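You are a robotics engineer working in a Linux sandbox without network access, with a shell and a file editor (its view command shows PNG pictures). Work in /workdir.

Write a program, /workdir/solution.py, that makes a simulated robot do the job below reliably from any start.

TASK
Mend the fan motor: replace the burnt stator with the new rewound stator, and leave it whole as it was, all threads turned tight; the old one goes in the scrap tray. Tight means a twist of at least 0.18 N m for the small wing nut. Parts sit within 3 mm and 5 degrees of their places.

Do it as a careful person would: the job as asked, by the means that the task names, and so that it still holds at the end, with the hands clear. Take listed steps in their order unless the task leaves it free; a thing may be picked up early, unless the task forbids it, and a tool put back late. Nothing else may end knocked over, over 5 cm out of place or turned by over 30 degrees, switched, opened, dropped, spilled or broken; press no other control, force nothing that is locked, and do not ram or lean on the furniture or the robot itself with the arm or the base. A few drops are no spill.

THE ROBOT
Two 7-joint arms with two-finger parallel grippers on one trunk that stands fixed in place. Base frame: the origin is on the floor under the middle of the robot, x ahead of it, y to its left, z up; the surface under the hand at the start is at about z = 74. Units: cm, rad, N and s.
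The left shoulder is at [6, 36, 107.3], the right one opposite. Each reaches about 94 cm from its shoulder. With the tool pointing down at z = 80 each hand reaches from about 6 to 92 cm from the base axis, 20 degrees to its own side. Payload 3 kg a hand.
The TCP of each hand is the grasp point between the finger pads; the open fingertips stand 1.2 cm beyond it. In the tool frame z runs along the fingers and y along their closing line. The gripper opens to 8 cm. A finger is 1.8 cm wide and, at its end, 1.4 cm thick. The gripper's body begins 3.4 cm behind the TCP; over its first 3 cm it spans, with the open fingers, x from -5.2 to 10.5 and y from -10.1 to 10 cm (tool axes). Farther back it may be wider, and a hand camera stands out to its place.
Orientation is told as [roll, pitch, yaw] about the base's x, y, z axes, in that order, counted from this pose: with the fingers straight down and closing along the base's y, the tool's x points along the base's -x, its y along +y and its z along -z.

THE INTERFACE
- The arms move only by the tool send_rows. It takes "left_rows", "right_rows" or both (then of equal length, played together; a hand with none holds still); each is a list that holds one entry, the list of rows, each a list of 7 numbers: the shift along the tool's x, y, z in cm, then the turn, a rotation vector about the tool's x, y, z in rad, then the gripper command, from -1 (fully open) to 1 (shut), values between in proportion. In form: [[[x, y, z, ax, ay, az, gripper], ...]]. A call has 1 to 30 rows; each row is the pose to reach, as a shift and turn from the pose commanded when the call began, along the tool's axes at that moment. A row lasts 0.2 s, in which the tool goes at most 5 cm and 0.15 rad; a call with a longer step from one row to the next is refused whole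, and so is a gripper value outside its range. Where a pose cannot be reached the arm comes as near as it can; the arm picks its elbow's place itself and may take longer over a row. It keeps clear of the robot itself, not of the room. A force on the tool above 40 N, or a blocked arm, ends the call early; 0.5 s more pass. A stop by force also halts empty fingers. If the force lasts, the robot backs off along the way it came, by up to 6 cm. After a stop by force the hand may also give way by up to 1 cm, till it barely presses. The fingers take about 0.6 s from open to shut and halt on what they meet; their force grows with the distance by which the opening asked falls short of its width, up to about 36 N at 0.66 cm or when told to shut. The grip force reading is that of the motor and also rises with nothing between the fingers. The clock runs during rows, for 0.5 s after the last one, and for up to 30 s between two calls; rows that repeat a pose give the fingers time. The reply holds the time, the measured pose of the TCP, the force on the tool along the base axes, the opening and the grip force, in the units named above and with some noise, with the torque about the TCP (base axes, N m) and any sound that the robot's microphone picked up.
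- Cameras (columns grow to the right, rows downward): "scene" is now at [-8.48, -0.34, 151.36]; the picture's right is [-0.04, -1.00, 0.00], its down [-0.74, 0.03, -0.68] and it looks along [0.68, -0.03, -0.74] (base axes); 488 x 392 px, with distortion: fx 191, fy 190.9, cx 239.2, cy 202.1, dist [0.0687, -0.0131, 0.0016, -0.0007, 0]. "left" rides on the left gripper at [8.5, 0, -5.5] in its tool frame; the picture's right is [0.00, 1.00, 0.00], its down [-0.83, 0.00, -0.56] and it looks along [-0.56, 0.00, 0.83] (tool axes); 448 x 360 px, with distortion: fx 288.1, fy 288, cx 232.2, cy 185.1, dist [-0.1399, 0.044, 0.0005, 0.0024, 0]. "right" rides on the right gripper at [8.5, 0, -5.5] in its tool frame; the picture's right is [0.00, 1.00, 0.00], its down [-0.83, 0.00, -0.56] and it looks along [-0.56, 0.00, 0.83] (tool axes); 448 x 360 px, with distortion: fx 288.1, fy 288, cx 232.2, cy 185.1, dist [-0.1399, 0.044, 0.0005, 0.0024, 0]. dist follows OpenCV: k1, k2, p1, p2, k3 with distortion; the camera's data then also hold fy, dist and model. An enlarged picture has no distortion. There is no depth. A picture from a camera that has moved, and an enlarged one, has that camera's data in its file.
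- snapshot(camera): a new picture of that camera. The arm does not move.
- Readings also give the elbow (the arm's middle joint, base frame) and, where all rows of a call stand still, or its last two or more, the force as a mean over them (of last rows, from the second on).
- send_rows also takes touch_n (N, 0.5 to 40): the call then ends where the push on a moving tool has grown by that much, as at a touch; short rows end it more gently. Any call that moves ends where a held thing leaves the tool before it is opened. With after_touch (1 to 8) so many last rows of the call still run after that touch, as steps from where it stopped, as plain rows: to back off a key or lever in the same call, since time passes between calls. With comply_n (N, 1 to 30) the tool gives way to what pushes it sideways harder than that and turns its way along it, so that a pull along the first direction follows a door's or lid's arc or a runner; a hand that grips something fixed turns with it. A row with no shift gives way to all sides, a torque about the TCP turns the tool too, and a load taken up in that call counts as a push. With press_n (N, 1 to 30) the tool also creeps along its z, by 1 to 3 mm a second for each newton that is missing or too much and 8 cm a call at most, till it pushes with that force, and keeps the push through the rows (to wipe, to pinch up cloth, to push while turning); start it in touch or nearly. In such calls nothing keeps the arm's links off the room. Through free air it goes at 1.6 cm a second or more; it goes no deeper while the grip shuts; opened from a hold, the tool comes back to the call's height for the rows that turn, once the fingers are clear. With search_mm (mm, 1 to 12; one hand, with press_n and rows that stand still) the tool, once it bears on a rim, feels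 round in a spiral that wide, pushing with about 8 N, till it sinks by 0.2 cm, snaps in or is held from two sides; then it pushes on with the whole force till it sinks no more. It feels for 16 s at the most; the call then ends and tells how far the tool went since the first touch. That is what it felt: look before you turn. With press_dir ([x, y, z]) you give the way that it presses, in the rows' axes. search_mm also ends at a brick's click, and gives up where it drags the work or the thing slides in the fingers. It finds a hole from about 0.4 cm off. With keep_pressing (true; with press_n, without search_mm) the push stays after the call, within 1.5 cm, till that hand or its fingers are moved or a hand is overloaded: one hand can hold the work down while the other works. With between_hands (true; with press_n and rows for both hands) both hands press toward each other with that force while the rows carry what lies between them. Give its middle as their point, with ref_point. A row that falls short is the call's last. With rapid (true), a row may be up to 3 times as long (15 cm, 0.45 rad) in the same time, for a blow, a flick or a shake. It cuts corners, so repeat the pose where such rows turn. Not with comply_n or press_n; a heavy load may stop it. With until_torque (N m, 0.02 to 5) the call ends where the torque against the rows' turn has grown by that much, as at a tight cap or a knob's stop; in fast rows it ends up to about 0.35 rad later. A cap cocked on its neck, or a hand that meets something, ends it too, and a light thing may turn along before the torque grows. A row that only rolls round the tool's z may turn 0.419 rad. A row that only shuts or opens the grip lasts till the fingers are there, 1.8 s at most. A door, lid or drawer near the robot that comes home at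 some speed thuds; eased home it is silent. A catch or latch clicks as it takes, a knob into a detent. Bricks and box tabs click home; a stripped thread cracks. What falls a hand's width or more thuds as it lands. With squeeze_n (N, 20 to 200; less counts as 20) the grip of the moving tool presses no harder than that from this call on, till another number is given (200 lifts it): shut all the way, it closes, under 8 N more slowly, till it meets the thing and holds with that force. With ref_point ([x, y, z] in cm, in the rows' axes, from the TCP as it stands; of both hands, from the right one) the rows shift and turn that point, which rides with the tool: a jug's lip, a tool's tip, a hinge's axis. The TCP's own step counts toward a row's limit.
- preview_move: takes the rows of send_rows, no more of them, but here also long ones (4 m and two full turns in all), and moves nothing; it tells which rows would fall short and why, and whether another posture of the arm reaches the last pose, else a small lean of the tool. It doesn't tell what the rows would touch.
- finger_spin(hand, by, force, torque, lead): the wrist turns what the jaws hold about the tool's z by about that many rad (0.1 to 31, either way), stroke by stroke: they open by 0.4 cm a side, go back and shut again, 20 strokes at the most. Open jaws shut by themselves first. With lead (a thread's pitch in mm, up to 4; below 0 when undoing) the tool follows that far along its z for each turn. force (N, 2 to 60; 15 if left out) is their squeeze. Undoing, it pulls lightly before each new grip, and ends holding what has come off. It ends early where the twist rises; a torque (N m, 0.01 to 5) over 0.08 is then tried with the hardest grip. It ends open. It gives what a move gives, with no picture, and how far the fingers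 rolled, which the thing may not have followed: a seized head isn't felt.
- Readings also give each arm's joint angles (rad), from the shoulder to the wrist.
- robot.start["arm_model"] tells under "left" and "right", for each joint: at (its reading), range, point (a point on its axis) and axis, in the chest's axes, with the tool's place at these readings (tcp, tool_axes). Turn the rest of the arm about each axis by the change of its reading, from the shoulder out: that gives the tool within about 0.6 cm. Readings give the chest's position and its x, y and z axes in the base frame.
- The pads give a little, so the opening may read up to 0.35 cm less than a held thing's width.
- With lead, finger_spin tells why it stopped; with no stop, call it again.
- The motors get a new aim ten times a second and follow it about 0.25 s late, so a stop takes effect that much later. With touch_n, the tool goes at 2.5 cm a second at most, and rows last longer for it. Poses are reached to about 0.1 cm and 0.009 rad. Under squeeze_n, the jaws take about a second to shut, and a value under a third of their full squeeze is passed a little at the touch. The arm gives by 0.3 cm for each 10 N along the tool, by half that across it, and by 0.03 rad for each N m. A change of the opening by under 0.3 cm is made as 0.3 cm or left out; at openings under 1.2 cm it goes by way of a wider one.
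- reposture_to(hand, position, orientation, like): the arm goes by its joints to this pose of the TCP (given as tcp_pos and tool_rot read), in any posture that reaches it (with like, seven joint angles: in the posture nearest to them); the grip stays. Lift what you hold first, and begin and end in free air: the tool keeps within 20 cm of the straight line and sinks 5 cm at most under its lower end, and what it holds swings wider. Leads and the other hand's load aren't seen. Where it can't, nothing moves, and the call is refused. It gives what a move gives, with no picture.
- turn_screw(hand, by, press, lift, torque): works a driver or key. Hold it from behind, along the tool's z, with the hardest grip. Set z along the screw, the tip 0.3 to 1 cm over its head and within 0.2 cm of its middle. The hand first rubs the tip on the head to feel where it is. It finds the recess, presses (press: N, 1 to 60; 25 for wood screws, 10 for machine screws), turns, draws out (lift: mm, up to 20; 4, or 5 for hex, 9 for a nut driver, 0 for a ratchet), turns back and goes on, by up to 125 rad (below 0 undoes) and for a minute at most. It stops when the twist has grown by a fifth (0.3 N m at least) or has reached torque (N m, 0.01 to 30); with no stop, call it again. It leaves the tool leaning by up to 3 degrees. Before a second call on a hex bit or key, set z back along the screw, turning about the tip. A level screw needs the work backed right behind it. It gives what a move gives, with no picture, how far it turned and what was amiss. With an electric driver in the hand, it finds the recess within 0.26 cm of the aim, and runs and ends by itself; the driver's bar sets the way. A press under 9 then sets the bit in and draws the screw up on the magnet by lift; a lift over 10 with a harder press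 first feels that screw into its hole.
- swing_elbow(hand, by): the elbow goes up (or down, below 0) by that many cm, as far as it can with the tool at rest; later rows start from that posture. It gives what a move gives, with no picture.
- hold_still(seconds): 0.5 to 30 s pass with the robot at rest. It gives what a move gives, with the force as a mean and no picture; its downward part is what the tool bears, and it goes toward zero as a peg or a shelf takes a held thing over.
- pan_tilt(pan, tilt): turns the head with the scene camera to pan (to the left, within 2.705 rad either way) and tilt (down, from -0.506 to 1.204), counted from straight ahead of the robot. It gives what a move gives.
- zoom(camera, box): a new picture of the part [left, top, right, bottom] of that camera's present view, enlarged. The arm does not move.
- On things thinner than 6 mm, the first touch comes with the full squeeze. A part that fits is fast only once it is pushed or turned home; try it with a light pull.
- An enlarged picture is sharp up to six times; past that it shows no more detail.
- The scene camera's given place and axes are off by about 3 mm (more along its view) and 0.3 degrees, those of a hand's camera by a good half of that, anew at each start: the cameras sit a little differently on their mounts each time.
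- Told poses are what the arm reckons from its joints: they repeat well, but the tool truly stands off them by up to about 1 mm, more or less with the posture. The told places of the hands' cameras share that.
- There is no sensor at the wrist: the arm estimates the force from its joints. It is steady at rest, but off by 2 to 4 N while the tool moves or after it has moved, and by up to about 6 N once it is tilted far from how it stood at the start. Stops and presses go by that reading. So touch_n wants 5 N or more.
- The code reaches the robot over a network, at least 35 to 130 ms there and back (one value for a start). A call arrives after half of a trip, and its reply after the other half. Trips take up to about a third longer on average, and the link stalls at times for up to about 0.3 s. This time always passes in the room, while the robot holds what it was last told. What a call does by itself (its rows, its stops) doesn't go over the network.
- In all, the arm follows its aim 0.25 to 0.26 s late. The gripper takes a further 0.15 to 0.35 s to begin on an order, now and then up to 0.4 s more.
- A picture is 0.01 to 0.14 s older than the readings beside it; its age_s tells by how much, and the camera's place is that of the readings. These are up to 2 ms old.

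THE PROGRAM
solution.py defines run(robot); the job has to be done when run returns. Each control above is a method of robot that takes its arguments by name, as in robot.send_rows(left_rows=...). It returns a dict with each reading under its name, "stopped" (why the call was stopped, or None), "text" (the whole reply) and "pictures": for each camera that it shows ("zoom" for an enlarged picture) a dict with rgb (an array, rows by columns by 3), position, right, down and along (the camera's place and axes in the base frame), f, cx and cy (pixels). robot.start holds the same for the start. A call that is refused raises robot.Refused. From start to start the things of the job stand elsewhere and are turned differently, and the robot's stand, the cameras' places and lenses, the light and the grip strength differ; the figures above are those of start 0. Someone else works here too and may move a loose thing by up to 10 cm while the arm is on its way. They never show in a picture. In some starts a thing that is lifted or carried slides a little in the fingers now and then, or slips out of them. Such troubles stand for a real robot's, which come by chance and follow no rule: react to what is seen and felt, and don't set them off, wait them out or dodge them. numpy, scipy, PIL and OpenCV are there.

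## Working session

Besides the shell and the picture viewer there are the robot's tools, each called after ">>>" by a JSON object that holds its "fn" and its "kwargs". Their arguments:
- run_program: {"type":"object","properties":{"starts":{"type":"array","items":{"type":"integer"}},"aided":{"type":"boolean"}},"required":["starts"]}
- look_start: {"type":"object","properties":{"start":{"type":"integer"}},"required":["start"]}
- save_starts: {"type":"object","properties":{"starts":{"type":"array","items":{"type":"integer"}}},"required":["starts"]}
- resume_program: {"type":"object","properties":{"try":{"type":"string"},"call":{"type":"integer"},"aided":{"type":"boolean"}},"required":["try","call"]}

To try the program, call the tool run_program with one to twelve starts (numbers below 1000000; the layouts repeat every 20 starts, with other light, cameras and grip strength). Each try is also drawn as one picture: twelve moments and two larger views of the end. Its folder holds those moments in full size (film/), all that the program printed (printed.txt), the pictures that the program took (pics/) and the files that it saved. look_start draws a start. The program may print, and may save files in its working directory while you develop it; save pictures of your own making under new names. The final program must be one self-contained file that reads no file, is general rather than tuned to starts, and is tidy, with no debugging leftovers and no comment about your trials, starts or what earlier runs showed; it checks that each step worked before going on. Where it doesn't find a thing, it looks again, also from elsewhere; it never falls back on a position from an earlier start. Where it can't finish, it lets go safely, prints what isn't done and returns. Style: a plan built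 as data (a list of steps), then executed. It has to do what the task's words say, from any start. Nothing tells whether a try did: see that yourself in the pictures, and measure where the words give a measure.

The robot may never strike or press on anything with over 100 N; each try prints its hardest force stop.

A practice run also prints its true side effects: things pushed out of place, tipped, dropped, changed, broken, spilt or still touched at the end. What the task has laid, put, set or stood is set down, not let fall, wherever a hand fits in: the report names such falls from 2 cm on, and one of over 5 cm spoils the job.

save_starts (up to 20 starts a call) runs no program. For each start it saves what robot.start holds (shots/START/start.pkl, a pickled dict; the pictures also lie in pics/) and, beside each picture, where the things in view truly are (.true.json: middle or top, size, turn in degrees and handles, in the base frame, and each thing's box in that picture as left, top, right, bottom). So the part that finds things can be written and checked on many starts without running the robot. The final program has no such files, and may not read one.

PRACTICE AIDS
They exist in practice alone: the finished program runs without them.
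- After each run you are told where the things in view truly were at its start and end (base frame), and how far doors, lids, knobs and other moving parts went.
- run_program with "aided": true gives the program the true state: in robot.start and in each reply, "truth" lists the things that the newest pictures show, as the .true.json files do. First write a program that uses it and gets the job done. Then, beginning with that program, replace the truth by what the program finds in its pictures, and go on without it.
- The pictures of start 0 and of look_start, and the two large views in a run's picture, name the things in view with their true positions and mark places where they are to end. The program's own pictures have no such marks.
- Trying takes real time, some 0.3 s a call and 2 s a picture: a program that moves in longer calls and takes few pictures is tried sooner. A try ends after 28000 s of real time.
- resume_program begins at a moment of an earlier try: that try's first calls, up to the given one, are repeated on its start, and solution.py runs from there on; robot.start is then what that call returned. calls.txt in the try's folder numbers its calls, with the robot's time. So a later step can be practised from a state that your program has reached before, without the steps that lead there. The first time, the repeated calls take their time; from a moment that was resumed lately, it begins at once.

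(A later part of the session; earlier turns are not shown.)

View /tmp/a.png

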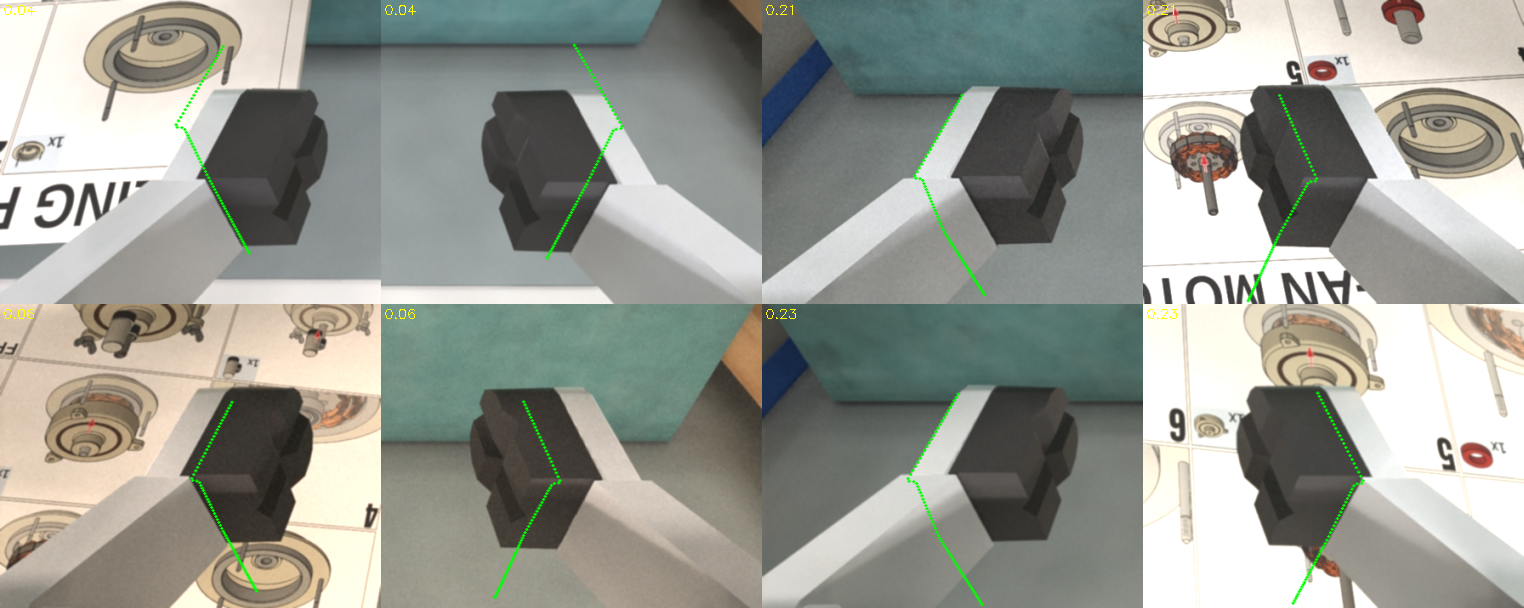

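```bash
cd /workdir; wc -l src/* dev/*; cat src/a_core.py
```

```text
    255 src/a_core.py
     63 src/b_shapes.py
    234 src/c_vision.py
    644 src/d_job.py
    151 src/x_truth.py
    301 dev/aided1.py
    117 dev/base.py
      7 dev/build.sh
     50 dev/data.py
      8 dev/exp_head.py
     87 dev/fake.py
     18 dev/grid.py
      0 dev/l15
      3 dev/lg.sh
     17 dev/looks.py
     15 dev/mont.py
      5 dev/resume.py
   1975 total
"""Mend the fan motor: strip it, swap the burnt stator for the rewound one, and build it up again.

Lengths are in cm and angles in rad. Poses are in the robot's base frame unless said otherwise.
"""
import cv2
import numpy as np
from scipy.spatial.transform import Rotation

DEG = np.pi / 180
FINGERS_DOWN = np.diag([-1.0, 1.0, -1.0])


class Trouble(Exception):
    """A step did not work out and may be tried again."""


# ---------------------------------------------------------------- geometry

def vec(*values):
    return np.array(values, float)


def up(height):
    return vec(0, 0, height)


def level(point):
    return point * vec(1, 1, 0)


def toward(angle):
    return vec(np.cos(angle), np.sin(angle), 0)


def wrap(angle, middle=0.0, period=2 * np.pi):
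    """The angle, shifted by whole periods to lie nearest to middle."""
    return (angle - middle + period / 2) % period + middle - period / 2


def spin(rotvec):
    return Rotation.from_rotvec(rotvec).as_matrix()


def rotvec(matrix):
    return Rotation.from_matrix(matrix).as_rotvec()


def norm(vector):
    return np.linalg.norm(vector, axis=-1)


def first(option):
    return option[0]


class Pose:
    def __init__(self, p=(0, 0, 0), R=np.eye(3)):
        self.p, self.R = vec(*p), R

    def __matmul__(self, other):
        if isinstance(other, Pose):
            return Pose(self @ other.p, self.R @ other.R)
        return other @ self.R.T + self.p

    def inv(self):
        return Pose(-self.R.T @ self.p, self.R.T)

    def moved(self, shift):
        return Pose(self.p + shift, self.R)

    def turned(self, angle, pivot=None):
        """Turned about the vertical through the pivot."""
        pivot = self.p if pivot is None else pivot
        return Pose(pivot + spin(up(angle)) @ (self.p - pivot), spin(up(angle)) @ self.R)

    def blend(self, other, share):
        return Pose(self.p + share * (other.p - self.p), spin(share * rotvec(other.R @ self.R.T)) @ self.R)

    def gap(self, other):
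        return norm(other.p - self.p), norm(rotvec(other.R @ self.R.T))

    @property
    def yaw(self):
        return np.arctan2(-self.R[0, 1], self.R[1, 1])

    @property
    def tilt(self):
        return np.arccos(np.clip(self.R[2, 2], -1, 1))


def upright(p, yaw=0.0):
    return Pose(p, spin(up(yaw)))


def hand_pose(p, yaw=0.0, lean=0.0):
    """A tool pose with a level closing line. A lean above 0 brings the camera over the fingertips."""
    return Pose(p, spin(up(yaw)) @ FINGERS_DOWN @ spin((0, lean, 0)))


def box_points(low, high, spacing=0.5):
    """Points on the faces of a box."""
    axes = [np.linspace(a, b, int(abs(b - a) / spacing) + 2) for a, b in zip(low, high)]
    points = np.stack(np.meshgrid(*axes), -1).reshape(-1, 3)
    return points[(np.isclose(points, low) | np.isclose(points, high)).any(1)]


# ---------------------------------------------------------------- the arms

HAND_BODY = np.vstack([
    box_points((-1.9, -10.1, -5.0), (1.9, 10.1, -3.4)),
    box_points((-2.4, -10.3, -7.5), (2.4, 10.3, -5.0)),
    box_points((-3.2, -10.4, -12.0), (3.2, 10.4, -7.5), 1.0),
    box_points((-5.2, -1.8, -8.2), (-2.0, 1.8, -4.5)),
    box_points((7.2, -1.8, -8.2), (10.5, 1.8, -4.8)),
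    box_points((2.0, -1.0, -9.5), (7.2, 1.0, -6.5)),
    box_points((-4.4, -4.4, -24.0), (4.4, 4.4, -10.7), 1.0)])
GIVE = 0.045
FINGER = np.vstack([box_points((-0.9, 0, -0.6), (0.9, 1.4, 0.3)), box_points((-1.0, 0.3, -3.4), (1.0, 2.4, -1.2))])


def hand_points(opening):
    """The hand's surface in the tool frame, without the very tips, which are meant to come close."""
    finger = FINGER + (0, opening / 2, 0)
    return np.vstack([HAND_BODY, finger, finger * (1, -1, 1)])


class Link:
    """The robot, with its newest readings."""

    def __init__(self, robot):
        self.robot, self.readings = robot, robot.start

    def call(self, name, **arguments):
        try:
            reply = getattr(self.robot, name)(**arguments)
        except self.robot.Refused as refusal:
            raise Trouble(f'{name} was refused: {refusal}')
        if 'left_tcp_pos' in reply:
            self.readings = reply
        return reply


class Arm:
    def __init__(self, link, side):
        self.link, self.side = link, side
        self.sign = 1 if side == 'left' else -1
        self.shoulder = vec(6, 36 * self.sign, 107.3)
        self.home = hand_pose((40, 40 * self.sign, 104))
        self.opening = 8.0
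        self.load = None
        self.hold = None

    def read(self, name):
        return self.link.readings[f'{self.side}_{name}']

    @property
    def pose(self):
        return Pose(self.read('tcp_pos'), Rotation.from_euler('xyz', self.read('tool_rot')).as_matrix() @ FINGERS_DOWN)

    @property
    def width(self):
        return self.read('grip_width')

    @property
    def force(self):
        return vec(*self.read('wrist_force'))

    @property
    def twist(self):
        return self.read('ft_torque')[2]

    def yaw_of(self, pose):
        """The pose's yaw, counted the way round that the wrist can go."""
        return wrap(pose.yaw, -50 * DEG * self.sign)

    def route(self, start, goal, spacing=1.0, turn=5 * DEG):
        """Poses on the straight line from start to goal that keep the wrist within its range."""
        yaws = self.yaw_of(start), self.yaw_of(goal)
        start, goal = start.turned(-yaws[0]), goal.turned(-yaws[1])
        far, bent = start.gap(goal)
        count = int(max(far / spacing, (bent + abs(yaws[1] - yaws[0])) / turn)) + 1
        return [start.blend(goal, s).turned(yaws[0] + s * (yaws[1] - yaws[0])) for s in np.linspace(0, 1, count + 1)]

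    def rows(self, poses):
        here, rows, turn = self.pose.inv(), [], np.zeros(3)
        for step in (here @ pose for pose in poses):
            short = rotvec(step.R)
            long = short * (1 - 2 * np.pi / max(norm(short), 1e-9))
            turn = short if norm(short - turn) <= norm(long - turn) else long
            rows.append([float(x) for x in (*step.p, *turn, 1 - self.opening / 4)])
        return {f'{self.side}_rows': [rows]}

    def reaches(self, goals):
        """Whether the arm can go through these poses, one after the other."""
        poses = [self.pose]
        for goal in goals:
            poses += self.route(poses[-1], goal, 40, 70 * DEG)[1:]
        return 'every row is in reach' in self.link.call('preview_move', **self.rows(poses[1:31]))['text']

    def send(self, poses, **options):
        """One call of send_rows. Tells whether it ended at the touch or twist that was asked for."""
        stop = self.link.call('send_rows', **self.rows(poses), **options)['stopped']
        if self.load and abs(self.width - self.load.shape.grip_width) > 0.45:
            raise Trouble(f'the {self.load.name} left the fingers')
        if stop and not ('as was asked' in stop or 'search_mm' in options):
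            raise Trouble(f'the {self.side} arm stopped: {stop[:100]}')
        return bool(stop)

    def follow(self, poses, step=4.0, turn=0.13, slack=1.2, **options):
        """Goes through the poses, in rows no longer than step. Tells whether a touch ended it."""
        rows, last = [], self.pose
        for pose in poses:
            far, bent = last.gap(pose)
            count = int(max(far / step, bent / turn)) + 1
            rows += [last.blend(pose, (k + 1) / count) for k in range(count)]
            last = pose
        while rows:
            count = next((k for k, row in enumerate(rows) if k == 30 or self.pose.gap(row)[1] > 2.5), len(rows))
            batch, rows = rows[:count], rows[count:]
            if self.send(batch, **options):
                return True
            far, bent = self.pose.gap(batch[-1])
            if far > slack or bent > slack * 3.5 * DEG:
                raise Trouble(f'the {self.side} arm fell short by {far:.1f} cm and {bent / DEG:.0f} degrees')
        return False

    def go(self, pose, step=4.0, **options):
        return self.follow([pose], step, **options)

    def shift(self, by, step=2.0, **options):
        return self.go(self.pose.moved(by), step, **options)

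    def settle(self, pose, within=0.04):
        """Works off what friction in the joints has left of a move."""
        for _ in range(4):
            far, bent = self.pose.gap(pose)
            if far < within and bent < 0.3 * DEG:
                return
            self.go(pose, 1.0)

    def ease(self):
        """Gives way till the hand no longer pushes or pulls."""
        if abs(self.force[2]) > 5:
            self.shift(up(self.force[2] * GIVE), 0.4, slack=2.5)

    def set_fingers(self, opening):
        self.opening = opening
        self.send([self.pose])

    def press(self, newtons, rows=6, **options):
        """Pushes straight down with that force."""
        down = [float(x) for x in self.pose.R.T @ up(-1)]
        self.send([self.pose] * rows, press_n=newtons, press_dir=down, **options)

wc: dev/l15: Is a directory
```

```bash
cd /workdir; cat src/b_shapes.py src/c_vision.py
```

```text
# ---------------------------------------------------------------- the things

STUD_ANGLES = (0.0, 120 * DEG, 240 * DEG)
STUD_RADIUS = 8.0
STUD_TOP = 9.8
SHAFT_TOP = 11.7
CORE_TOP = 3.5
CAN = vec(3.1, 0, 0)
NUT_SEAT, NUT_FREE, PITCH, THREAD = 8.5, 9.1, 0.1, 6.0
LEAN = 45 * DEG


class Shape:
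    def __init__(self, columns, size, grip=None, grip_width=0.0, opening=0.0, grip_yaws=None, lean=0.0, seat=0.0, entry=0.0):
        self.columns, self.size, self.grip, self.grip_width, self.opening = columns, size, grip, grip_width, opening
        self.grip_yaws, self.lean, self.seat, self.entry = grip_yaws, lean, seat, entry


def studs(radius, top):
    return [(*(STUD_RADIUS * toward(angle))[:2], radius, top) for angle in STUD_ANGLES]


SHAPES = {
    'housing': Shape([(0, 0, 9.0, 5.2), (0, 0, 6.9, 6.6), (0, 11, 2.2, 2.5), (0, -11, 2.2, 2.5), *studs(0.3, STUD_TOP)], 10.0),
    'stator': Shape([(0, 0, 5.2, CORE_TOP), (0, 0, 0.75, SHAFT_TOP)], 7.5, vec(0, 0, 10.2), 1.5, 4.0, seat=3.0, entry=6.8),
    'bearing': Shape([(0, 0, 1.75, 1.1)], 2.4, vec(0, 0, 1.58), 3.4, 5.2, lean=LEAN, seat=7.2, entry=14.7),
    'ring': Shape([(0, 0, 1.5, 0.7)], 2.2, vec(0, 0, 1.58), 2.9, 4.8, lean=LEAN, seat=8.3, entry=14.7),
    'cover': Shape([(0, 0, 7.2, 3.5), (0, 0, 2.3, 5.0), *studs(1.0, 3.3)], 9.5, vec(0, 0, 4.95), 4.55, 6.5, lean=LEAN, seat=5.2, entry=11.2),
    'capacitor': Shape([(0, 0, 1.2, 1.3), (3.1, 0, 1.45, 5.2)], 4.5, CAN + up(3.4), 2.7, 4.6, (0.0,), seat=10.2, entry=14.7),
    'nut': Shape([(0, 0, 1.7, 1.8)], 2.3, vec(0, 0, 2.0), 3.3, 4.6, (90 * DEG, -90 * DEG), seat=NUT_FREE, entry=STUD_TOP),
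    'tray': Shape([(x, y, 2.0, 3.0) for x in np.arange(-6, 7, 2) for y in np.arange(-6.5, 7, 1.85) if max(abs(x), abs(y)) > 5.9], 13.0),
    'block': Shape([(x, y, 2.5, 2.6) for x in (-3, 0, 3) for y in (-3, 0, 3)], 8.0),
    'leaflet': Shape([(x + 1.5, y, 1.5, min(2 * x + 1.5, 26.5)) for x in range(18) for y in range(-20, 21)], 25.0),
}


class Thing:
    def __init__(self, name, kind, pose, mounted=False):
        self.name, self.kind, self.shape, self.pose, self.mounted = name, kind, SHAPES[kind], pose, mounted

    def underside(self):
        """Points all over the thing's footprint, in its own frame."""
        turn = np.array([toward(a) for a in np.arange(0, 2 * np.pi, 0.15)])
        return np.vstack([(x, y, 0) + r * turn for x, y, radius, _ in self.shape.columns for r in np.arange(radius, 0, -0.6)])


class Terrain:
    """The heights of everything on the bench, each thing grown sideways by a margin."""
    CELL, LOW, CELLS = 0.2, vec(-10, -100), (650, 1000)

    def __init__(self, things, table, margin):
        self.height = np.full(self.CELLS, table, np.float32)
        columns = [(thing.pose @ vec(x, y, top), radius) for thing in things for x, y, radius, top in thing.shape.columns]
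        for top, radius in sorted(columns, key=lambda column: column[0][2]):
            row, column = np.round((top[:2] - self.LOW) / self.CELL).astype(int)
            cv2.circle(self.height, (int(column), int(row)), round((radius + margin) / self.CELL), float(max(top[2], table)), -1)

    def overlap(self, points):
        """How far the points would have to rise to be above it all."""
        cells = np.clip(np.round((points[:, :2] - self.LOW) / self.CELL).astype(int), 0, np.array(self.CELLS) - 1)
        return float((self.height[cells[:, 0], cells[:, 1]] - points[:, 2]).max())


# ---------------------------------------------------------------- outlines

def circle(radius, height, side=0, at=(0, 0), count=48):
    """Samples of an edge: point, direction, and the brighter side (1 the left or inner, -1 the other, 0 either)."""
    turns = np.arange(count) * 2 * np.pi / count
    return np.array([(*(vec(*at, height) + radius * toward(a)), *toward(a + np.pi / 2), side) for a in turns])


def lines(corners, spacing, side=0):
    samples = []
    for a, b in zip(np.array(corners, float), np.array(corners[1:], float)):
        count = max(round(norm(b - a) / spacing), 1)
        samples += [(*(a + (b - a) * (k + 0.5) / count), *((b - a) / norm(b - a)), side) for k in range(count)]
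    return np.array(samples)


def turned(edges, angle):
    turn = spin(up(angle)).T
    return np.hstack([edges[:, :3] @ turn, edges[:, 3:6] @ turn, edges[:, 6:]])


class Outline:
    """What a thing shows: fixed edges, the flanks of rods, and solids that hide what lies behind them.

    Rods and solids are upright cylinders (x, y, radius, bottom, top). Detail is in pixels per cm.
    """

    def __init__(self, detail, edges, solids=(), rods=(), period=0.0):
        self.detail, self.edges, self.rods, self.period = detail, np.vstack(edges), rods, period
        self.solids = np.array([*solids, *rods], float).reshape(-1, 5)
        self.middle = self.edges[:, :3].mean(0)
        self.extent = norm(self.edges[:, :3] - self.middle).max()

    def seen_from(self, eye):
        edges = [self.edges]
        for x, y, radius, bottom, top in self.rods:
            sight = level(eye - vec(x, y, 0))
            for way in (-1, 1) if norm(sight) > 1.5 * radius else ():
                foot = vec(x, y, 0) + radius * toward(np.arctan2(sight[1], sight[0]) + way * np.arccos(radius / norm(sight)))
                edges.append(lines([foot + up(bottom), foot + up(top)], (top - bottom) / 14))
        return np.vstack(edges)


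def hidden(points, eye, solids):
    """Which of the points lie behind one of the solids."""
    ray, start = (eye - points)[:, None], points[:, None, :2] - solids[:, :2]
    rise = np.where(abs(ray[..., 2]) < 1e-6, 1e-6, ray[..., 2])
    ends = np.clip([(solids[:, k] + skin - points[:, 2:]) / rise for k, skin in ((3, 0.03), (4, -0.03))], 0, 1)
    low, high = ends.min(0), ends.max(0)
    nearest = np.clip(-(start * ray[..., :2]).sum(-1) / ((ray[..., :2] ** 2).sum(-1) + 1e-9), low, high)
    return ((high > low) & (norm(start + nearest[..., None] * ray[..., :2]) < solids[:, 2] - 0.025)).any(1)


def finger_solids(width):
    parts = [(-0.3, 0.72, 0.72, -1, 1.1), (0.3, 0.72, 0.72, -1, 1.1), (0, 1.3, 1.1, -2.2, -0.6), (0, 2.0, 1.3, -5, -2)]
    return np.array([(x, way * (y + width / 2), *rest) for x, y, *rest in parts for way in (-1, 1)])


WING = [(0.6601, 0.3001), (1.0001, 0.4501), (1.6401, 1.0801), (1.6901, 1.4501), (1.5501, 1.7601), (1.1201, 1.7801), (0.5601, 0.8501)]
LUG = [(7.05, 1.1502), (8.6002, 0.8802), (9.0002, 0.4202)]
PAD = [(0.88, 4.9503, 0.9), (0.88, 4.9503, -0.5503), (0.88, 4.8203, -0.5703), (0.88, 4.1503, -1.3003), (-0.88, 4.1503, -1.3013)]
STUDS = [(*(STUD_RADIUS * toward(angle))[:2], 0.2904, 5.4, STUD_TOP - 0.15) for angle in STUD_ANGLES]
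RIM = [(8.0005 * x - 0.9 * dx, 8.5005 * y - 0.9 * dy, 3.0) for x, y, dx, dy in
       ((1, -1, 0, -1), (1, 1, 0, 1), (1, 1, 1, 0), (-1, 1, -1, 0), (-1, 1, 0, 1), (-1, -1, 0, -1), (-1, -1, -1, 0), (1, -1, 1, 0))]
EAR = np.vstack([lines([(x, y, 3.3002) for x, y in LUG + [(x, -y) for x, y in LUG[::-1]]], 0.25), circle(0.3802, 3.3002, 0, (STUD_RADIUS, 0), 12)])

OUTLINES = {
    'housing': Outline(7, [circle(8.9704, 5.2504, count=64), circle(5.2804, 5.9504, -1, count=64), *[circle(0.2004, 9.8004, 0, stud[:2], 8) for stud in STUDS]],
                       [(0, 0, 8.9, 1, 5.2)], STUDS, 120 * DEG),
    'stator': Outline(8, [circle(0.4906, 11.7006, -1, count=32), circle(0.7456, 11.5806, count=32),
                          *[circle(0.3506, 3.4506, -1, 1.9006 * toward(a * DEG)[:2], 14) for a in range(30, 360, 60)]],
                      [(0, 0, 5.1, 1.5, 3.3), (0, 0, 0.9, 3.3, 4.2)], [(0, 0, 0.7466, 4.3, 11.55)], 60 * DEG),
    'bearing': Outline(18, [circle(1.4607, 1.1007, -1), circle(1.0407, 1.1017, 1), circle(0.8007, 1.1027, count=24), circle(1.7307, 1.0507)], [(0, 0, 1.72, 0, 1.0)]),
    'ring': Outline(18, [circle(1.5008, 0.6808, count=64), circle(0.8008, 0.7008)], [(0, 0, 1.48, 0, 0.65)]),
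    'cover': Outline(8, [circle(4.6602, 3.0202, 1, count=64), circle(5.2302, 3.0002, -1, count=64), circle(7.1402, 2.5502), circle(0.7802, 5.0002, -1, count=24),
                         *[turned(EAR, angle) for angle in STUD_ANGLES]],
                     [(0, 0, 7.0, 0, 2.4), (0, 0, 2.25, 2.4, 4.85), *[(*stud[:2], 0.95, 2.7, 3.25) for stud in STUDS]], period=120 * DEG),
    'capacitor': Outline(14, [circle(1.2009, 1.3009, count=32), circle(0.7809, 1.3019, count=24), circle(1.2019, 0.0009, count=32),
                              circle(1.4309, 1.5809, 1, (3.1009, 0)), circle(1.3209, 5.2009, 0, (3.1009, 0))],
                         [(3.1, 0, 1.4, 0, 1.5)], [(0, 0, 1.2029, 0.05, 1.25), (3.1009, 0, 1.3809, 1.65, 5.1)], 360 * DEG),
    'nut': Outline(22, [circle(0.6401, 0.8001, count=32), circle(0.3401, 0.8011, count=20), circle(0.6611, 0.0001, count=24),
                        *[lines([(way * x, y, z) for x, z in WING], 0.12) for way in (-1, 1) for y in (-0.1501, 0.1501)]],
                   [(0, 0, 0.65, 0.05, 0.77), *[(way * x, 0, 0.14, np.interp(x, (0.7, 1, 1.6), (0.35, 0.55, 1.15)), min(1.6 * x - 0.2, 1.72))
                                                for way in (-1, 1) for x in np.arange(0.7, 1.6, 0.11)]], period=180 * DEG),
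    'stud': Outline(30, [circle(0.2014, 1.3014, count=24), circle(0.3814, 0.0014, -1, count=24)], rods=[(0, 0, 0.2914, 0.05, 1.15)]),
    'tray': Outline(4, [lines(RIM + RIM[:1], 0.5)], period=180 * DEG),
    'fingers': Outline(20, [lines([(x, way * y, z) for x, y, z in PAD], 0.06, -way) for way in (-1, 1)]),
}


# ---------------------------------------------------------------- pictures

class View:
    """A picture without distortion, with its camera and with the solids that may stand in the way."""

    def __init__(self, picture, shift=0.0, screens=()):
        self.pose = Pose(picture['position'] + shift, np.array([picture['right'], picture['down'], picture['along']]).T)
        self.f, self.centre = picture['f'], vec(picture['cx'], picture['cy'])
        self.rgb = cv2.GaussianBlur(picture['rgb'].astype(np.float32), (0, 0), 0.8)
        self.size, self.screens = vec(*self.rgb.shape[1::-1]), screens

    def project(self, points):
        local = self.pose.inv() @ points
        return self.centre + self.f * local[..., :2] / np.maximum(local[..., 2:], 0.1)

    def ground(self, pixels, height):
        """The points at that height which these pixels show."""
        rays = np.insert((pixels - self.centre) / self.f, 2, 1.0, axis=-1) @ self.pose.R.T
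        return self.pose.p + rays * (height - self.pose.p[2]) / np.minimum(rays[..., 2:], -0.01)

    def scale(self, point):
        return self.f / (self.pose.inv() @ point)[2]

    def edges(self, outline, pose):
        """The outline's visible samples: their points, pixels, normals in the picture, and brighter sides."""
        edges = outline.seen_from(pose.inv() @ self.pose.p)
        points = pose @ edges[:, :3]
        pixels = self.project(points)
        along = self.project(points + 0.01 * edges[:, 3:6] @ pose.R.T) - pixels
        seen = (pixels > 3).all(1) & (pixels < self.size - 4).all(1)
        for place, solids in [(pose, outline.solids), *self.screens]:
            seen[seen] = ~hidden(place.inv() @ points[seen], place.inv() @ self.pose.p, solids)
        normals = along[:, ::-1] * (1, -1) / (norm(along)[:, None] + 1e-9)
        return points[seen], pixels[seen], normals[seen], edges[seen, 6]

    def edge_offsets(self, pixels, normals, sides, reach):
        """How far along each normal the likeliest edge lies, and how clear it is."""
        steps = np.arange(-2 * np.ceil(reach) - 2, 2 * np.ceil(reach) + 3) / 2
        profile = 0
        for aside in (-1.5, 0, 1.5):
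            track = (pixels + aside * normals[:, ::-1] * (-1, 1))[:, None] + steps[:, None] * normals[:, None]
            profile = profile + cv2.remap(self.rgb, track.astype(np.float32), None, cv2.INTER_LINEAR, borderMode=cv2.BORDER_REPLICATE)
        slope = (profile[:, 2:] - profile[:, :-2]) / (profile.mean((1, 2), keepdims=True) + 45)
        slope = np.sqrt((slope ** 2).mean(2)) * (slope.mean(2) * sides[:, None] >= 0)
        before, middle, after, steps = slope[:, :-2], slope[:, 1:-1], slope[:, 2:], steps[2:-2]
        clear = (middle >= np.maximum(before, after)) * middle / (middle + 0.03)
        peak = np.arange(len(pixels)), np.argmax(clear * np.exp(-0.5 * (steps / reach) ** 2), 1)
        rest = (after - before)[peak] / np.maximum((2 * middle - before - after)[peak], 1e-6)
        return steps[peak[1]] + np.clip(rest, -1, 1) / 4, clear[peak]


class Matcher:
    """Rates poses of an outline by how well its edges run along those of a scaled-down view."""

    def __init__(self, view, outline, point, reach):
        self.view, self.outline = view, outline
        self.zoom = min(outline.detail / view.scale(point), 1.0)
        self.reach = int(reach * view.scale(point) * self.zoom) + 2
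        small = np.log(cv2.resize(view.rgb, None, fx=self.zoom, fy=self.zoom, interpolation=cv2.INTER_AREA) + 12)
        dx, dy = (cv2.Sobel(small, -1, *order) / 8 for order in ((1, 0), (0, 1)))
        power = (dx ** 2 + dy ** 2).mean(2) + 0.02 ** 2
        field = [dx.mean(2) / np.sqrt(power), dy.mean(2) / np.sqrt(power), (dx ** 2 - dy ** 2).mean(2) / power, 2 * (dx * dy).mean(2) / power]
        self.field = np.pad(np.stack(field, -1), [(self.reach + 1,) * 2] * 2 + [(0, 0)])

    def slide(self, pose, reach=None):
        """The best score within reach (in pixels) of the pose, and the pose shifted level to where it is found."""
        reach = self.reach if reach is None else min(reach, self.reach)
        points, pixels, normals, sides = self.view.edges(self.outline, pose)
        if len(points) < 20:
            return 0.0, pose
        (x, y), half = normals.T, 1 - abs(sides) / 2
        weights = np.stack([sides * x / 2, sides * y / 2, half * (x * x - y * y), half * 2 * x * y], 1).astype(np.float32)
        u, v = np.round((pixels + 0.5) * self.zoom - 0.5).astype(int).T + self.reach + 1 - reach
        windows = np.lib.stride_tricks.sliding_window_view(self.field, (2 * reach + 1,) * 2, (0, 1))
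        scores = np.tensordot(weights, windows[v, u], 2) / (len(points) + 15)
        shift = vec(*np.unravel_index(scores.argmax(), scores.shape)[::-1]) - reach
        middle = points.mean(0)
        return float(scores.max()), pose.moved(self.view.ground(self.view.project(middle) + shift / self.zoom, middle[2]) - middle)


class Spread:
    """How far a thing may be from where it is expected: sideways, in height, in tilt and in yaw."""

    def __init__(self, aside, height, tilt, yaw):
        self.aside, self.height, self.tilt, self.yaw = aside, height, tilt * DEG, yaw * DEG


def nudged(pose, change, pivot):
    turn = spin(change[3:])
    return Pose(pivot + change[:3] + turn @ (pose.p - pivot), turn @ pose.R)


def steps_over(limit, step):
    return np.arange(-(limit // step), limit // step + 1) * step


def rough_fit(matcher, guess, spread):
    """Tries the yaws, heights and tilts within the spread, each at every shift."""
    outline = matcher.outline
    pivot, step = guess @ outline.middle, 2.5 / outline.detail / outline.extent
    sight = matcher.view.pose.p - pivot
    yaws = steps_over(min(spread.yaw, outline.period / 2), step)
    heights = steps_over(spread.height, 0.8 * step * sight[2])
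    tilts = steps_over(spread.tilt, 2.5 / outline.detail / max(np.ptp(outline.edges[:, 2]) / 2, outline.extent / 2))
    score, pose = max((matcher.slide(nudged(guess, vec(*(height * sight / sight[2]), *(yaw * guess.R[:, 2])), pivot))
                       for yaw in yaws for height in heights), key=first)
    for changes in ([vec(0, 0, 0, x, y, 0) for x in tilts for y in tilts], [vec(0, 0, 0, *(yaw * pose.R[:, 2])) for yaw in yaws]):
        if len(tilts) > 1:
            score, pose = max((matcher.slide(nudged(pose, change, pose @ outline.middle), 8) for change in changes), key=first)
    return score, pose


def fine_fit(views, outline, pose, guess, spread):
    """Draws the outline onto the nearest edges of the views, held to the guess as far as the spread says."""
    doubt = vec(spread.aside, spread.aside, spread.height, spread.tilt, spread.tilt, max(spread.yaw, 0.01)) / 2
    for share in (2.5, 1.8, 1.2, 0.8, 0.6, 0.6):
        pivot, rows = pose @ outline.middle, []
        for view in views:
            points, pixels, normals, sides = view.edges(outline, pose)
            if len(points) >= 20:
                reach = max(share * view.scale(pivot) / outline.detail, 1.5)
                offsets, clear = view.edge_offsets(pixels, normals, sides, reach)
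                pull = np.insert(normals, 2, -(normals * (pixels - view.centre)).sum(1) / view.f, axis=1) @ view.pose.R.T
                pull *= view.f / (view.pose.inv() @ points)[:, 2:]
                weight = clear * 25 / len(points) / max(0.012 * view.scale(pivot), 0.4) ** 2
                rows.append(np.column_stack([pull, np.cross(points - pivot, pull), offsets, weight, 0 * weight + reach / 3]))
        if not rows:
            break
        slopes, (offsets, weight, width) = np.vstack(rows)[:, :6], np.vstack(rows)[:, 6:].T
        away, change = vec(*(pivot - guess @ outline.middle), *rotvec(pose.R @ guess.R.T)), np.zeros(6)
        for _ in range(5):
            trust = weight / (1 + ((offsets - slopes @ change) / width) ** 2)
            change = np.linalg.solve(slopes.T * trust @ slopes + np.diag(doubt ** -2), slopes.T * trust @ offsets - away / doubt ** 2)
        pose = nudged(pose, change, pivot)
    return pose


def locate(views, outline, guess, spread):
    """The pose near the guess that fits the views best, and its score between 0 and 1."""
    matcher = Matcher(views[0], outline, guess @ outline.middle, spread.aside)
    pose = fine_fit(views, outline, rough_fit(matcher, guess, spread)[1], guess, spread)
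    return matcher.slide(pose, 0)[0], pose
```

```bash
cd /workdir; sed -n 1,330p src/d_job.py
```

```text
# ---------------------------------------------------------------- the work

MARGINS = (2.0, 1.2, 0.6, 0.25)
NUTS = ('third nut', 'first nut', 'second nut')
SWING = 95 * DEG


class Job:
    def __init__(self, robot):
        self.link = Link(robot)
        self.arms = [Arm(self.link, 'left'), Arm(self.link, 'right')]
        self.eyes = Eyes(self.link, self.arms)
        self.things = {}
        self.places = {}
        self.table = 74.0
        self.turns = {}

    # ---- where things are

    @property
    def housing(self):
        return self.things['housing']

    def terrain(self, margin, without=()):
        loads = [arm.load for arm in self.arms]
        return Terrain([t for t in self.things.values() if t not in without and t not in loads], self.table - 1, margin)

    def place_of(self, thing):
        """Where the thing belongs in the motor."""
        return self.housing.pose @ self.places[thing.name]

    def measure(self, arm, thing, **options):
        """Finds the thing anew with that hand's camera."""
        pose = self.eyes.measure(arm, thing, list(self.things.values()), **options)
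        if pose is None:
            return False
        if thing is self.housing:
            for other in self.things.values():
                if other.mounted:
                    other.pose = pose @ thing.pose.inv() @ other.pose
        thing.pose = pose
        return True

    def measure_load(self, arm):
        """Sees how the thing sits in the fingers."""
        arm.load.pose = arm.pose @ arm.hold.inv()
        if not self.measure(arm, arm.load, held=True):
            raise Trouble(f'the {arm.load.name} is not seen in the fingers')
        arm.hold = arm.load.pose.inv() @ arm.pose

    # ---- moving about

    def other(self, arm):
        return self.arms[arm is self.arms[0]]

    def travel(self, arm, goal, opening=None):
        """Goes to the goal, no higher over the things than it has to."""
        if goal is not arm.home:
            self.rest(self.other(arm))
        points = hand_points(max(arm.width, opening or 0))
        if arm.load:
            points = np.vstack([points, arm.hold.inv() @ arm.load.underside()])
        terrain = self.terrain(1.2)
        route = arm.route(arm.pose, goal)
        need = np.array([pose.p[2] + terrain.overlap(pose @ points) + 1.2 for pose in route])
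        apart = abs(np.arange(len(route))[:, None] - np.arange(len(route)))
        heights = (need - 0.8 * np.maximum(apart - 4, 0)).max(1)
        route = [pose.moved(up(max(height - pose.p[2], 0))) for pose, height in zip(route, heights)]
        if route[0].p[2] > arm.pose.p[2] + 0.3:
            arm.go(route[0], 2.5)
        if opening is not None:
            arm.opening = opening
        arm.follow(route[2:-1:2] + route[-1:], 3.5)
        if route[-1].p[2] > goal.p[2] + 0.1:
            arm.go(goal, 1.5)

    def rest(self, arm):
        far, bent = arm.pose.gap(arm.home)
        if far > 3 or bent > 0.2:
            self.travel(arm, arm.home)

    def reaches(self, arm, poses):
        self.rest(self.other(arm))
        return arm.reaches(poses)

    def effort(self, arm, pose):
        """How awkward the pose is for the arm."""
        leaning = pose.R[2, 2] > -0.87 and pose.R[2, 0] > 0
        yaw = arm.yaw_of(pose) * arm.sign / DEG
        awkward = abs(yaw - 90) / 45 if leaning else abs(yaw + 30) / 135
        stretch = norm(level(pose.p - arm.shoulder))
        if awkward > 1.01 or stretch > 80 or pose.p[1] * arm.sign < -28:
            return np.inf
        return awkward ** 2 + stretch / 30

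    def grips(self, thing):
        """Ways to hold the thing: tool poses in its own frame."""
        shape = thing.shape
        yaws = shape.grip_yaws or np.arange(0, 360, 10) * DEG - thing.pose.yaw
        return [hand_pose(shape.grip, yaw, shape.lean) for yaw in yaws]

    def choose(self, thing, targets, ways=None):
        """An arm, a hold and one of the targets, with room for the hand at both ends."""
        hand, body = hand_points(thing.shape.opening), thing.underside() + up(0.6)
        terrains = [self.terrain(margin, [thing]) for margin in MARGINS]

        def crowding(points):
            return next((0.3 * k * k for k, terrain in enumerate(terrains) if terrain.overlap(points) < -0.2), np.inf)

        options, best = [], []
        targets = [(cost + (crowding(target @ body) if target.p[2] < self.table + 0.2 else 0), target) for cost, target in targets]
        for arm, hold in ways or [(arm, hold) for arm in self.arms for hold in self.grips(thing)]:
            start = 0 if arm.load else self.effort(arm, thing.pose @ hold) + crowding(thing.pose @ hold @ hand)
            if start < np.inf:
                options += [(start + cost + self.effort(arm, target @ hold), arm, hold, target) for cost, target in targets]
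        for cost, arm, hold, target in sorted(options, key=first):
            if cost >= (best[-1][0] if len(best) == 40 else np.inf):
                break
            best = sorted(best + [(cost + crowding(target @ hold @ hand), arm, hold, target)], key=first)[:40]
        for cost, arm, hold, target in best[:3] + best[3::4]:
            source, goal = thing.pose @ hold, target @ hold
            if cost < np.inf and self.reaches(arm, [source.moved(up(8)), source, source.moved(up(8)), goal.moved(up(8)), goal]):
                return arm, hold, target
        raise Trouble(f'no hand has room to move the {thing.name}')

    def spots(self, thing):
        """Places on the mat before the motor, with their costs."""
        middle, spots = self.housing.pose.p, []
        radius = max(np.hypot(x, y) + r for x, y, r, _ in thing.shape.columns)
        for x in np.arange(-21, -12.5, 2):
            for y in np.arange(-40, 41, 2.5):
                point = vec(middle[0] + x, middle[1] + y, self.table)
                if self.eyes.on_bench(point, radius + (0.5 if radius > 6 else 4)):
                    cost = norm(level(point - thing.pose.p)) / 15
                    spots += [(cost + abs(turn) / 3, upright(point, thing.pose.yaw + turn)) for turn in np.arange(-90, 91, 30) * DEG]
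        return spots

    def seats(self, thing):
        """The thing's place in the motor, in each of the turns that it may have there."""
        place = self.place_of(thing)
        turns = [0.0] if thing.kind in ('cover', 'capacitor') else np.arange(-180, 180, 15) * DEG
        return [(0.0, place.turned(turn)) for turn in turns]

    # ---- taking and setting down

    def find(self, thing):
        """Looks for a thing that is not where it was."""
        if not self.eyes.search(self, thing):
            raise Trouble(f'the {thing.name} is not to be seen')

    def look_down_on(self, arm, thing, hold):
        """Hovers over the hold and measures the thing from there."""
        before = thing.pose
        self.travel(arm, (thing.pose @ hold).moved(up(self.hover(thing))), thing.shape.opening)
        if not self.measure(arm, thing):
            self.find(thing)
        far, bent = before.gap(thing.pose)
        return far < 1.2 and abs(thing.pose.tilt - before.tilt) < 6 * DEG and (bent < 15 * DEG or not thing.shape.grip_yaws)

    def hover(self, thing):
        if thing.mounted and thing.shape.lean:
            return self.housing.pose.p[2] + 18.5 - thing.pose.p[2] - thing.shape.grip[2]
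        return {'nut': 4.5, 'cover': 9.0}.get(thing.kind, 6.5)

    def approach(self, thing, targets):
        """Brings a hand over the thing, ready to take it to one of the targets."""
        for _ in range(4):
            arm, hold, target = self.choose(thing, targets(thing))
            if self.look_down_on(arm, thing, hold):
                return arm, hold, target
        raise Trouble(f'the {thing.name} is not where it was seen')

    def grasp(self, arm, thing, hold):
        pose = thing.pose @ hold
        if thing.pose.tilt < 6 * DEG:
            pose = hand_pose(pose.p, pose.yaw, thing.shape.lean)
        arm.go(pose.moved(up(2.2)), 1.5)
        if arm.go(pose.moved(up(0.25)), 0.5, touch_n=12):
            raise Trouble(f'the fingers met something at the {thing.name}')
        self.grasp_at(arm, thing, pose)

    def grasp_at(self, arm, thing, pose):
        arm.settle(pose, 0.07)
        arm.set_fingers(0)
        if not self.grips_now(arm, thing):
            raise Trouble(f'the fingers missed the {thing.name}')
        arm.load, arm.hold = thing, thing.pose.inv() @ arm.pose

    def lift(self, arm):
        """Draws the load straight up, off whatever it sits on."""
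        thing = arm.load
        clear = self.housing.pose.p[2] + thing.shape.entry + 0.8 - thing.pose.p[2] if thing.mounted else 3.0
        start = arm.pose
        arm.go(start.moved(up(0.8)), 0.3)
        arm.go(start.moved(up(max(clear, 1.5))), 1.2)
        thing.mounted = False
        self.measure_load(arm)

    def release(self, arm):
        thing, opening = arm.load, arm.load.shape.opening
        thing.pose, arm.load = arm.pose @ arm.hold.inv(), None
        arm.set_fingers(opening)
        arm.shift(up(self.hover(thing)))
        return self.measure(arm, thing)

    def set_down(self, arm, target):
        thing = arm.load
        self.travel(arm, (target @ arm.hold).moved(up(1.5)))
        self.measure_load(arm)
        goal = target @ arm.hold
        goal = goal.moved(up(max(self.table + 1.45 - goal.p[2], 0)))
        arm.go(goal.moved(up(0.8)), 0.7)
        for newtons in (6, 9):
            arm.go(goal.moved(up(-0.6)), 0.2, touch_n=newtons)
            if arm.pose.p[2] < goal.p[2] + 0.35:
                return self.release(arm) or self.find(thing)
        raise Trouble(f'the {thing.name} met something above the mat')

    def lay_aside(self, arm):
        _, _, target = self.choose(arm.load, self.spots(arm.load), [(arm, arm.hold)])
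        self.set_down(arm, target)

    # ---- steps of stripping the motor

    def survey(self):
        for arm in self.arms:
            self.eyes.calibrate(arm)
        self.eyes.survey(self)
        for thing in self.things.values():
            if thing.mounted:
                self.places[thing.name] = self.housing.pose.inv() @ thing.pose
        self.places['rewound stator'] = self.places['burnt stator']

    def take_off(self, name):
        thing = self.things[name]
        arm, hold, _ = self.approach(thing, self.spots)
        self.grasp(arm, thing, hold)
        self.lift(arm)
        self.lay_aside(arm)

    def nut_hand(self, nut):
        """An arm, and the yaw at which its fingers close along the rim of the cover at that stud."""
        place = self.place_of(nut)
        outward = np.arctan2(*(place.p - self.housing.pose.p)[1::-1])
        options = []
        for arm in self.arms:
            for middle in (outward, outward + np.pi):
                poses = [self.wrench_pose(place, middle + turn) for turn in (0, -SWING, SWING)]
                efforts = [self.effort(arm, pose) for pose in poses]
                if max(efforts) < np.inf:
                    options.append((efforts[0] / 4 + norm(level(place.p - arm.shoulder)) / 10, arm, middle, poses))
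        for _, arm, middle, poses in sorted(options, key=first):
            if self.reaches(arm, poses):
                return arm, middle
        raise Trouble(f'no hand can work the {nut.name}')

    def see_nut(self, arm, nut, yaw):
        """Measures a nut on its stud, and tells how high it sits."""
        place, heading = self.place_of(nut), nut.pose.yaw
        self.travel(arm, hand_pose(place.p + up(6.2), yaw), nut.shape.opening)
        if not self.measure(arm, nut, spun=True):
            raise Trouble(f'the {nut.name} is not seen on its stud')
        self.turns[nut.name] = min(self.turns[nut.name] + wrap(nut.pose.yaw - heading, 0, np.pi) / (2 * np.pi), THREAD)
        return nut.pose.p[2] - self.housing.pose.p[2]

    def crank(self, arm, nut, yaw, angle):
        """Runs the nut along its thread, with the shut fingers circling the stud behind a wing."""
        way, stud = np.sign(angle), nut.pose.p
        wing = wrap(nut.pose.yaw, 0, np.pi)
        start, end = wing - way * 90 * DEG, wing + angle - way * 60 * DEG
        circle = []
        for phase in np.linspace(start, end, int(abs(end - start) / (30 * DEG)) + 2):
            radii = np.linspace(1, 3.2, 111)
            beyond = np.maximum(radii[:, None] * abs(toward(phase - yaw))[:2] - (0.9, 1.4), 0)
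            radius = radii[np.argmax(norm(beyond) >= 1.0)]
            rise = NUT_SEAT + PITCH * np.clip(self.turns[nut.name] + (phase - start) / (2 * np.pi), 0, THREAD)
            circle.append(hand_pose(level(stud) + radius * toward(phase) + up(self.housing.pose.p[2] + rise + 2.05), yaw))
        arm.opening = 0
        arm.go(circle[0].moved(up(4.5)))
        arm.go(circle[0], 1.2)
        self.turns[nut.name] = min(self.turns[nut.name] + angle / (2 * np.pi), THREAD)
        nut.pose = upright(level(stud) + up(circle[-1].p[2] - 2.05), wing + angle)
        arm.follow(circle[1:] + [circle[-1], circle[-1].moved(up(2))])

    def wrench_pose(self, nut_pose, yaw):
        """The fingers flat on the wings, with the hand leaning outward so that it swings over the shaft."""
        outward = level(nut_pose.p - self.housing.pose.p)
        lean = spin(8 * DEG * np.cross(up(1), outward / norm(outward)))
        return Pose(nut_pose.p + up(1.3), lean) @ hand_pose(up(0.85), yaw)

    def wrench(self, name, angle, step, limit=np.inf):
        """Turns the nut in steps, by that angle or till the twist reaches the limit. Tells whether it did reach it."""
        nut, way = self.things[name], np.sign(angle)
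        arm, middle = self.nut_hand(nut)
        self.see_nut(arm, nut, middle - way * 55 * DEG)
        idle, twists, rest = [], [], abs(angle)
        while rest > 0:
            yaw = wrap(nut.pose.yaw, middle - way * (SWING - 90 * DEG), np.pi)
            grip = self.wrench_pose(nut.pose, yaw)
            if not idle:
                for turn in (24, 16, 8, 0):
                    arm.follow(arm.route(arm.pose, self.wrench_pose(nut.pose, yaw + way * turn * DEG).moved(up(2 + turn / 16)), 4, 8 * DEG)[1:])
                    idle.append(arm.twist)
            arm.follow(arm.route(arm.pose, grip, 0.8, 8 * DEG)[1:])
            arm.settle(grip, 0.07)
            arm.set_fingers(0)
            if not 0.15 < arm.width < 1.0:
                raise Trouble(f'the fingers do not lie flat on the {name}')
            stroke = min(rest, SWING - way * (yaw - middle))
            for turn in np.linspace(0, stroke, int(np.ceil(stroke / step - 0.01)) + 1)[1:]:
                pose = self.wrench_pose(nut.pose, yaw + way * turn)
                arm.follow(arm.route(arm.pose, pose, 1, 8 * DEG)[1:] + [pose])
                twists.append(-way * (arm.twist - np.mean(idle)))
                tight = twists[-1] > limit + 0.25 or sum(twists[-3:]) > 3 * limit
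                if tight:
                    break
            nut.pose = upright(nut.pose.p, yaw + way * turn)
            self.turns[name] += way * turn / (2 * np.pi)
            arm.set_fingers(nut.shape.opening)
            rest = 0 if tight else rest - stroke
        arm.shift(up(2.5))
        return tight

    def slacken(self, name):
        self.turns.setdefault(name, 0.0)
        self.wrench(name, 120 * DEG, 60 * DEG)

    def unscrew(self, name):
        nut = self.things[name]
        if not nut.mounted:
```

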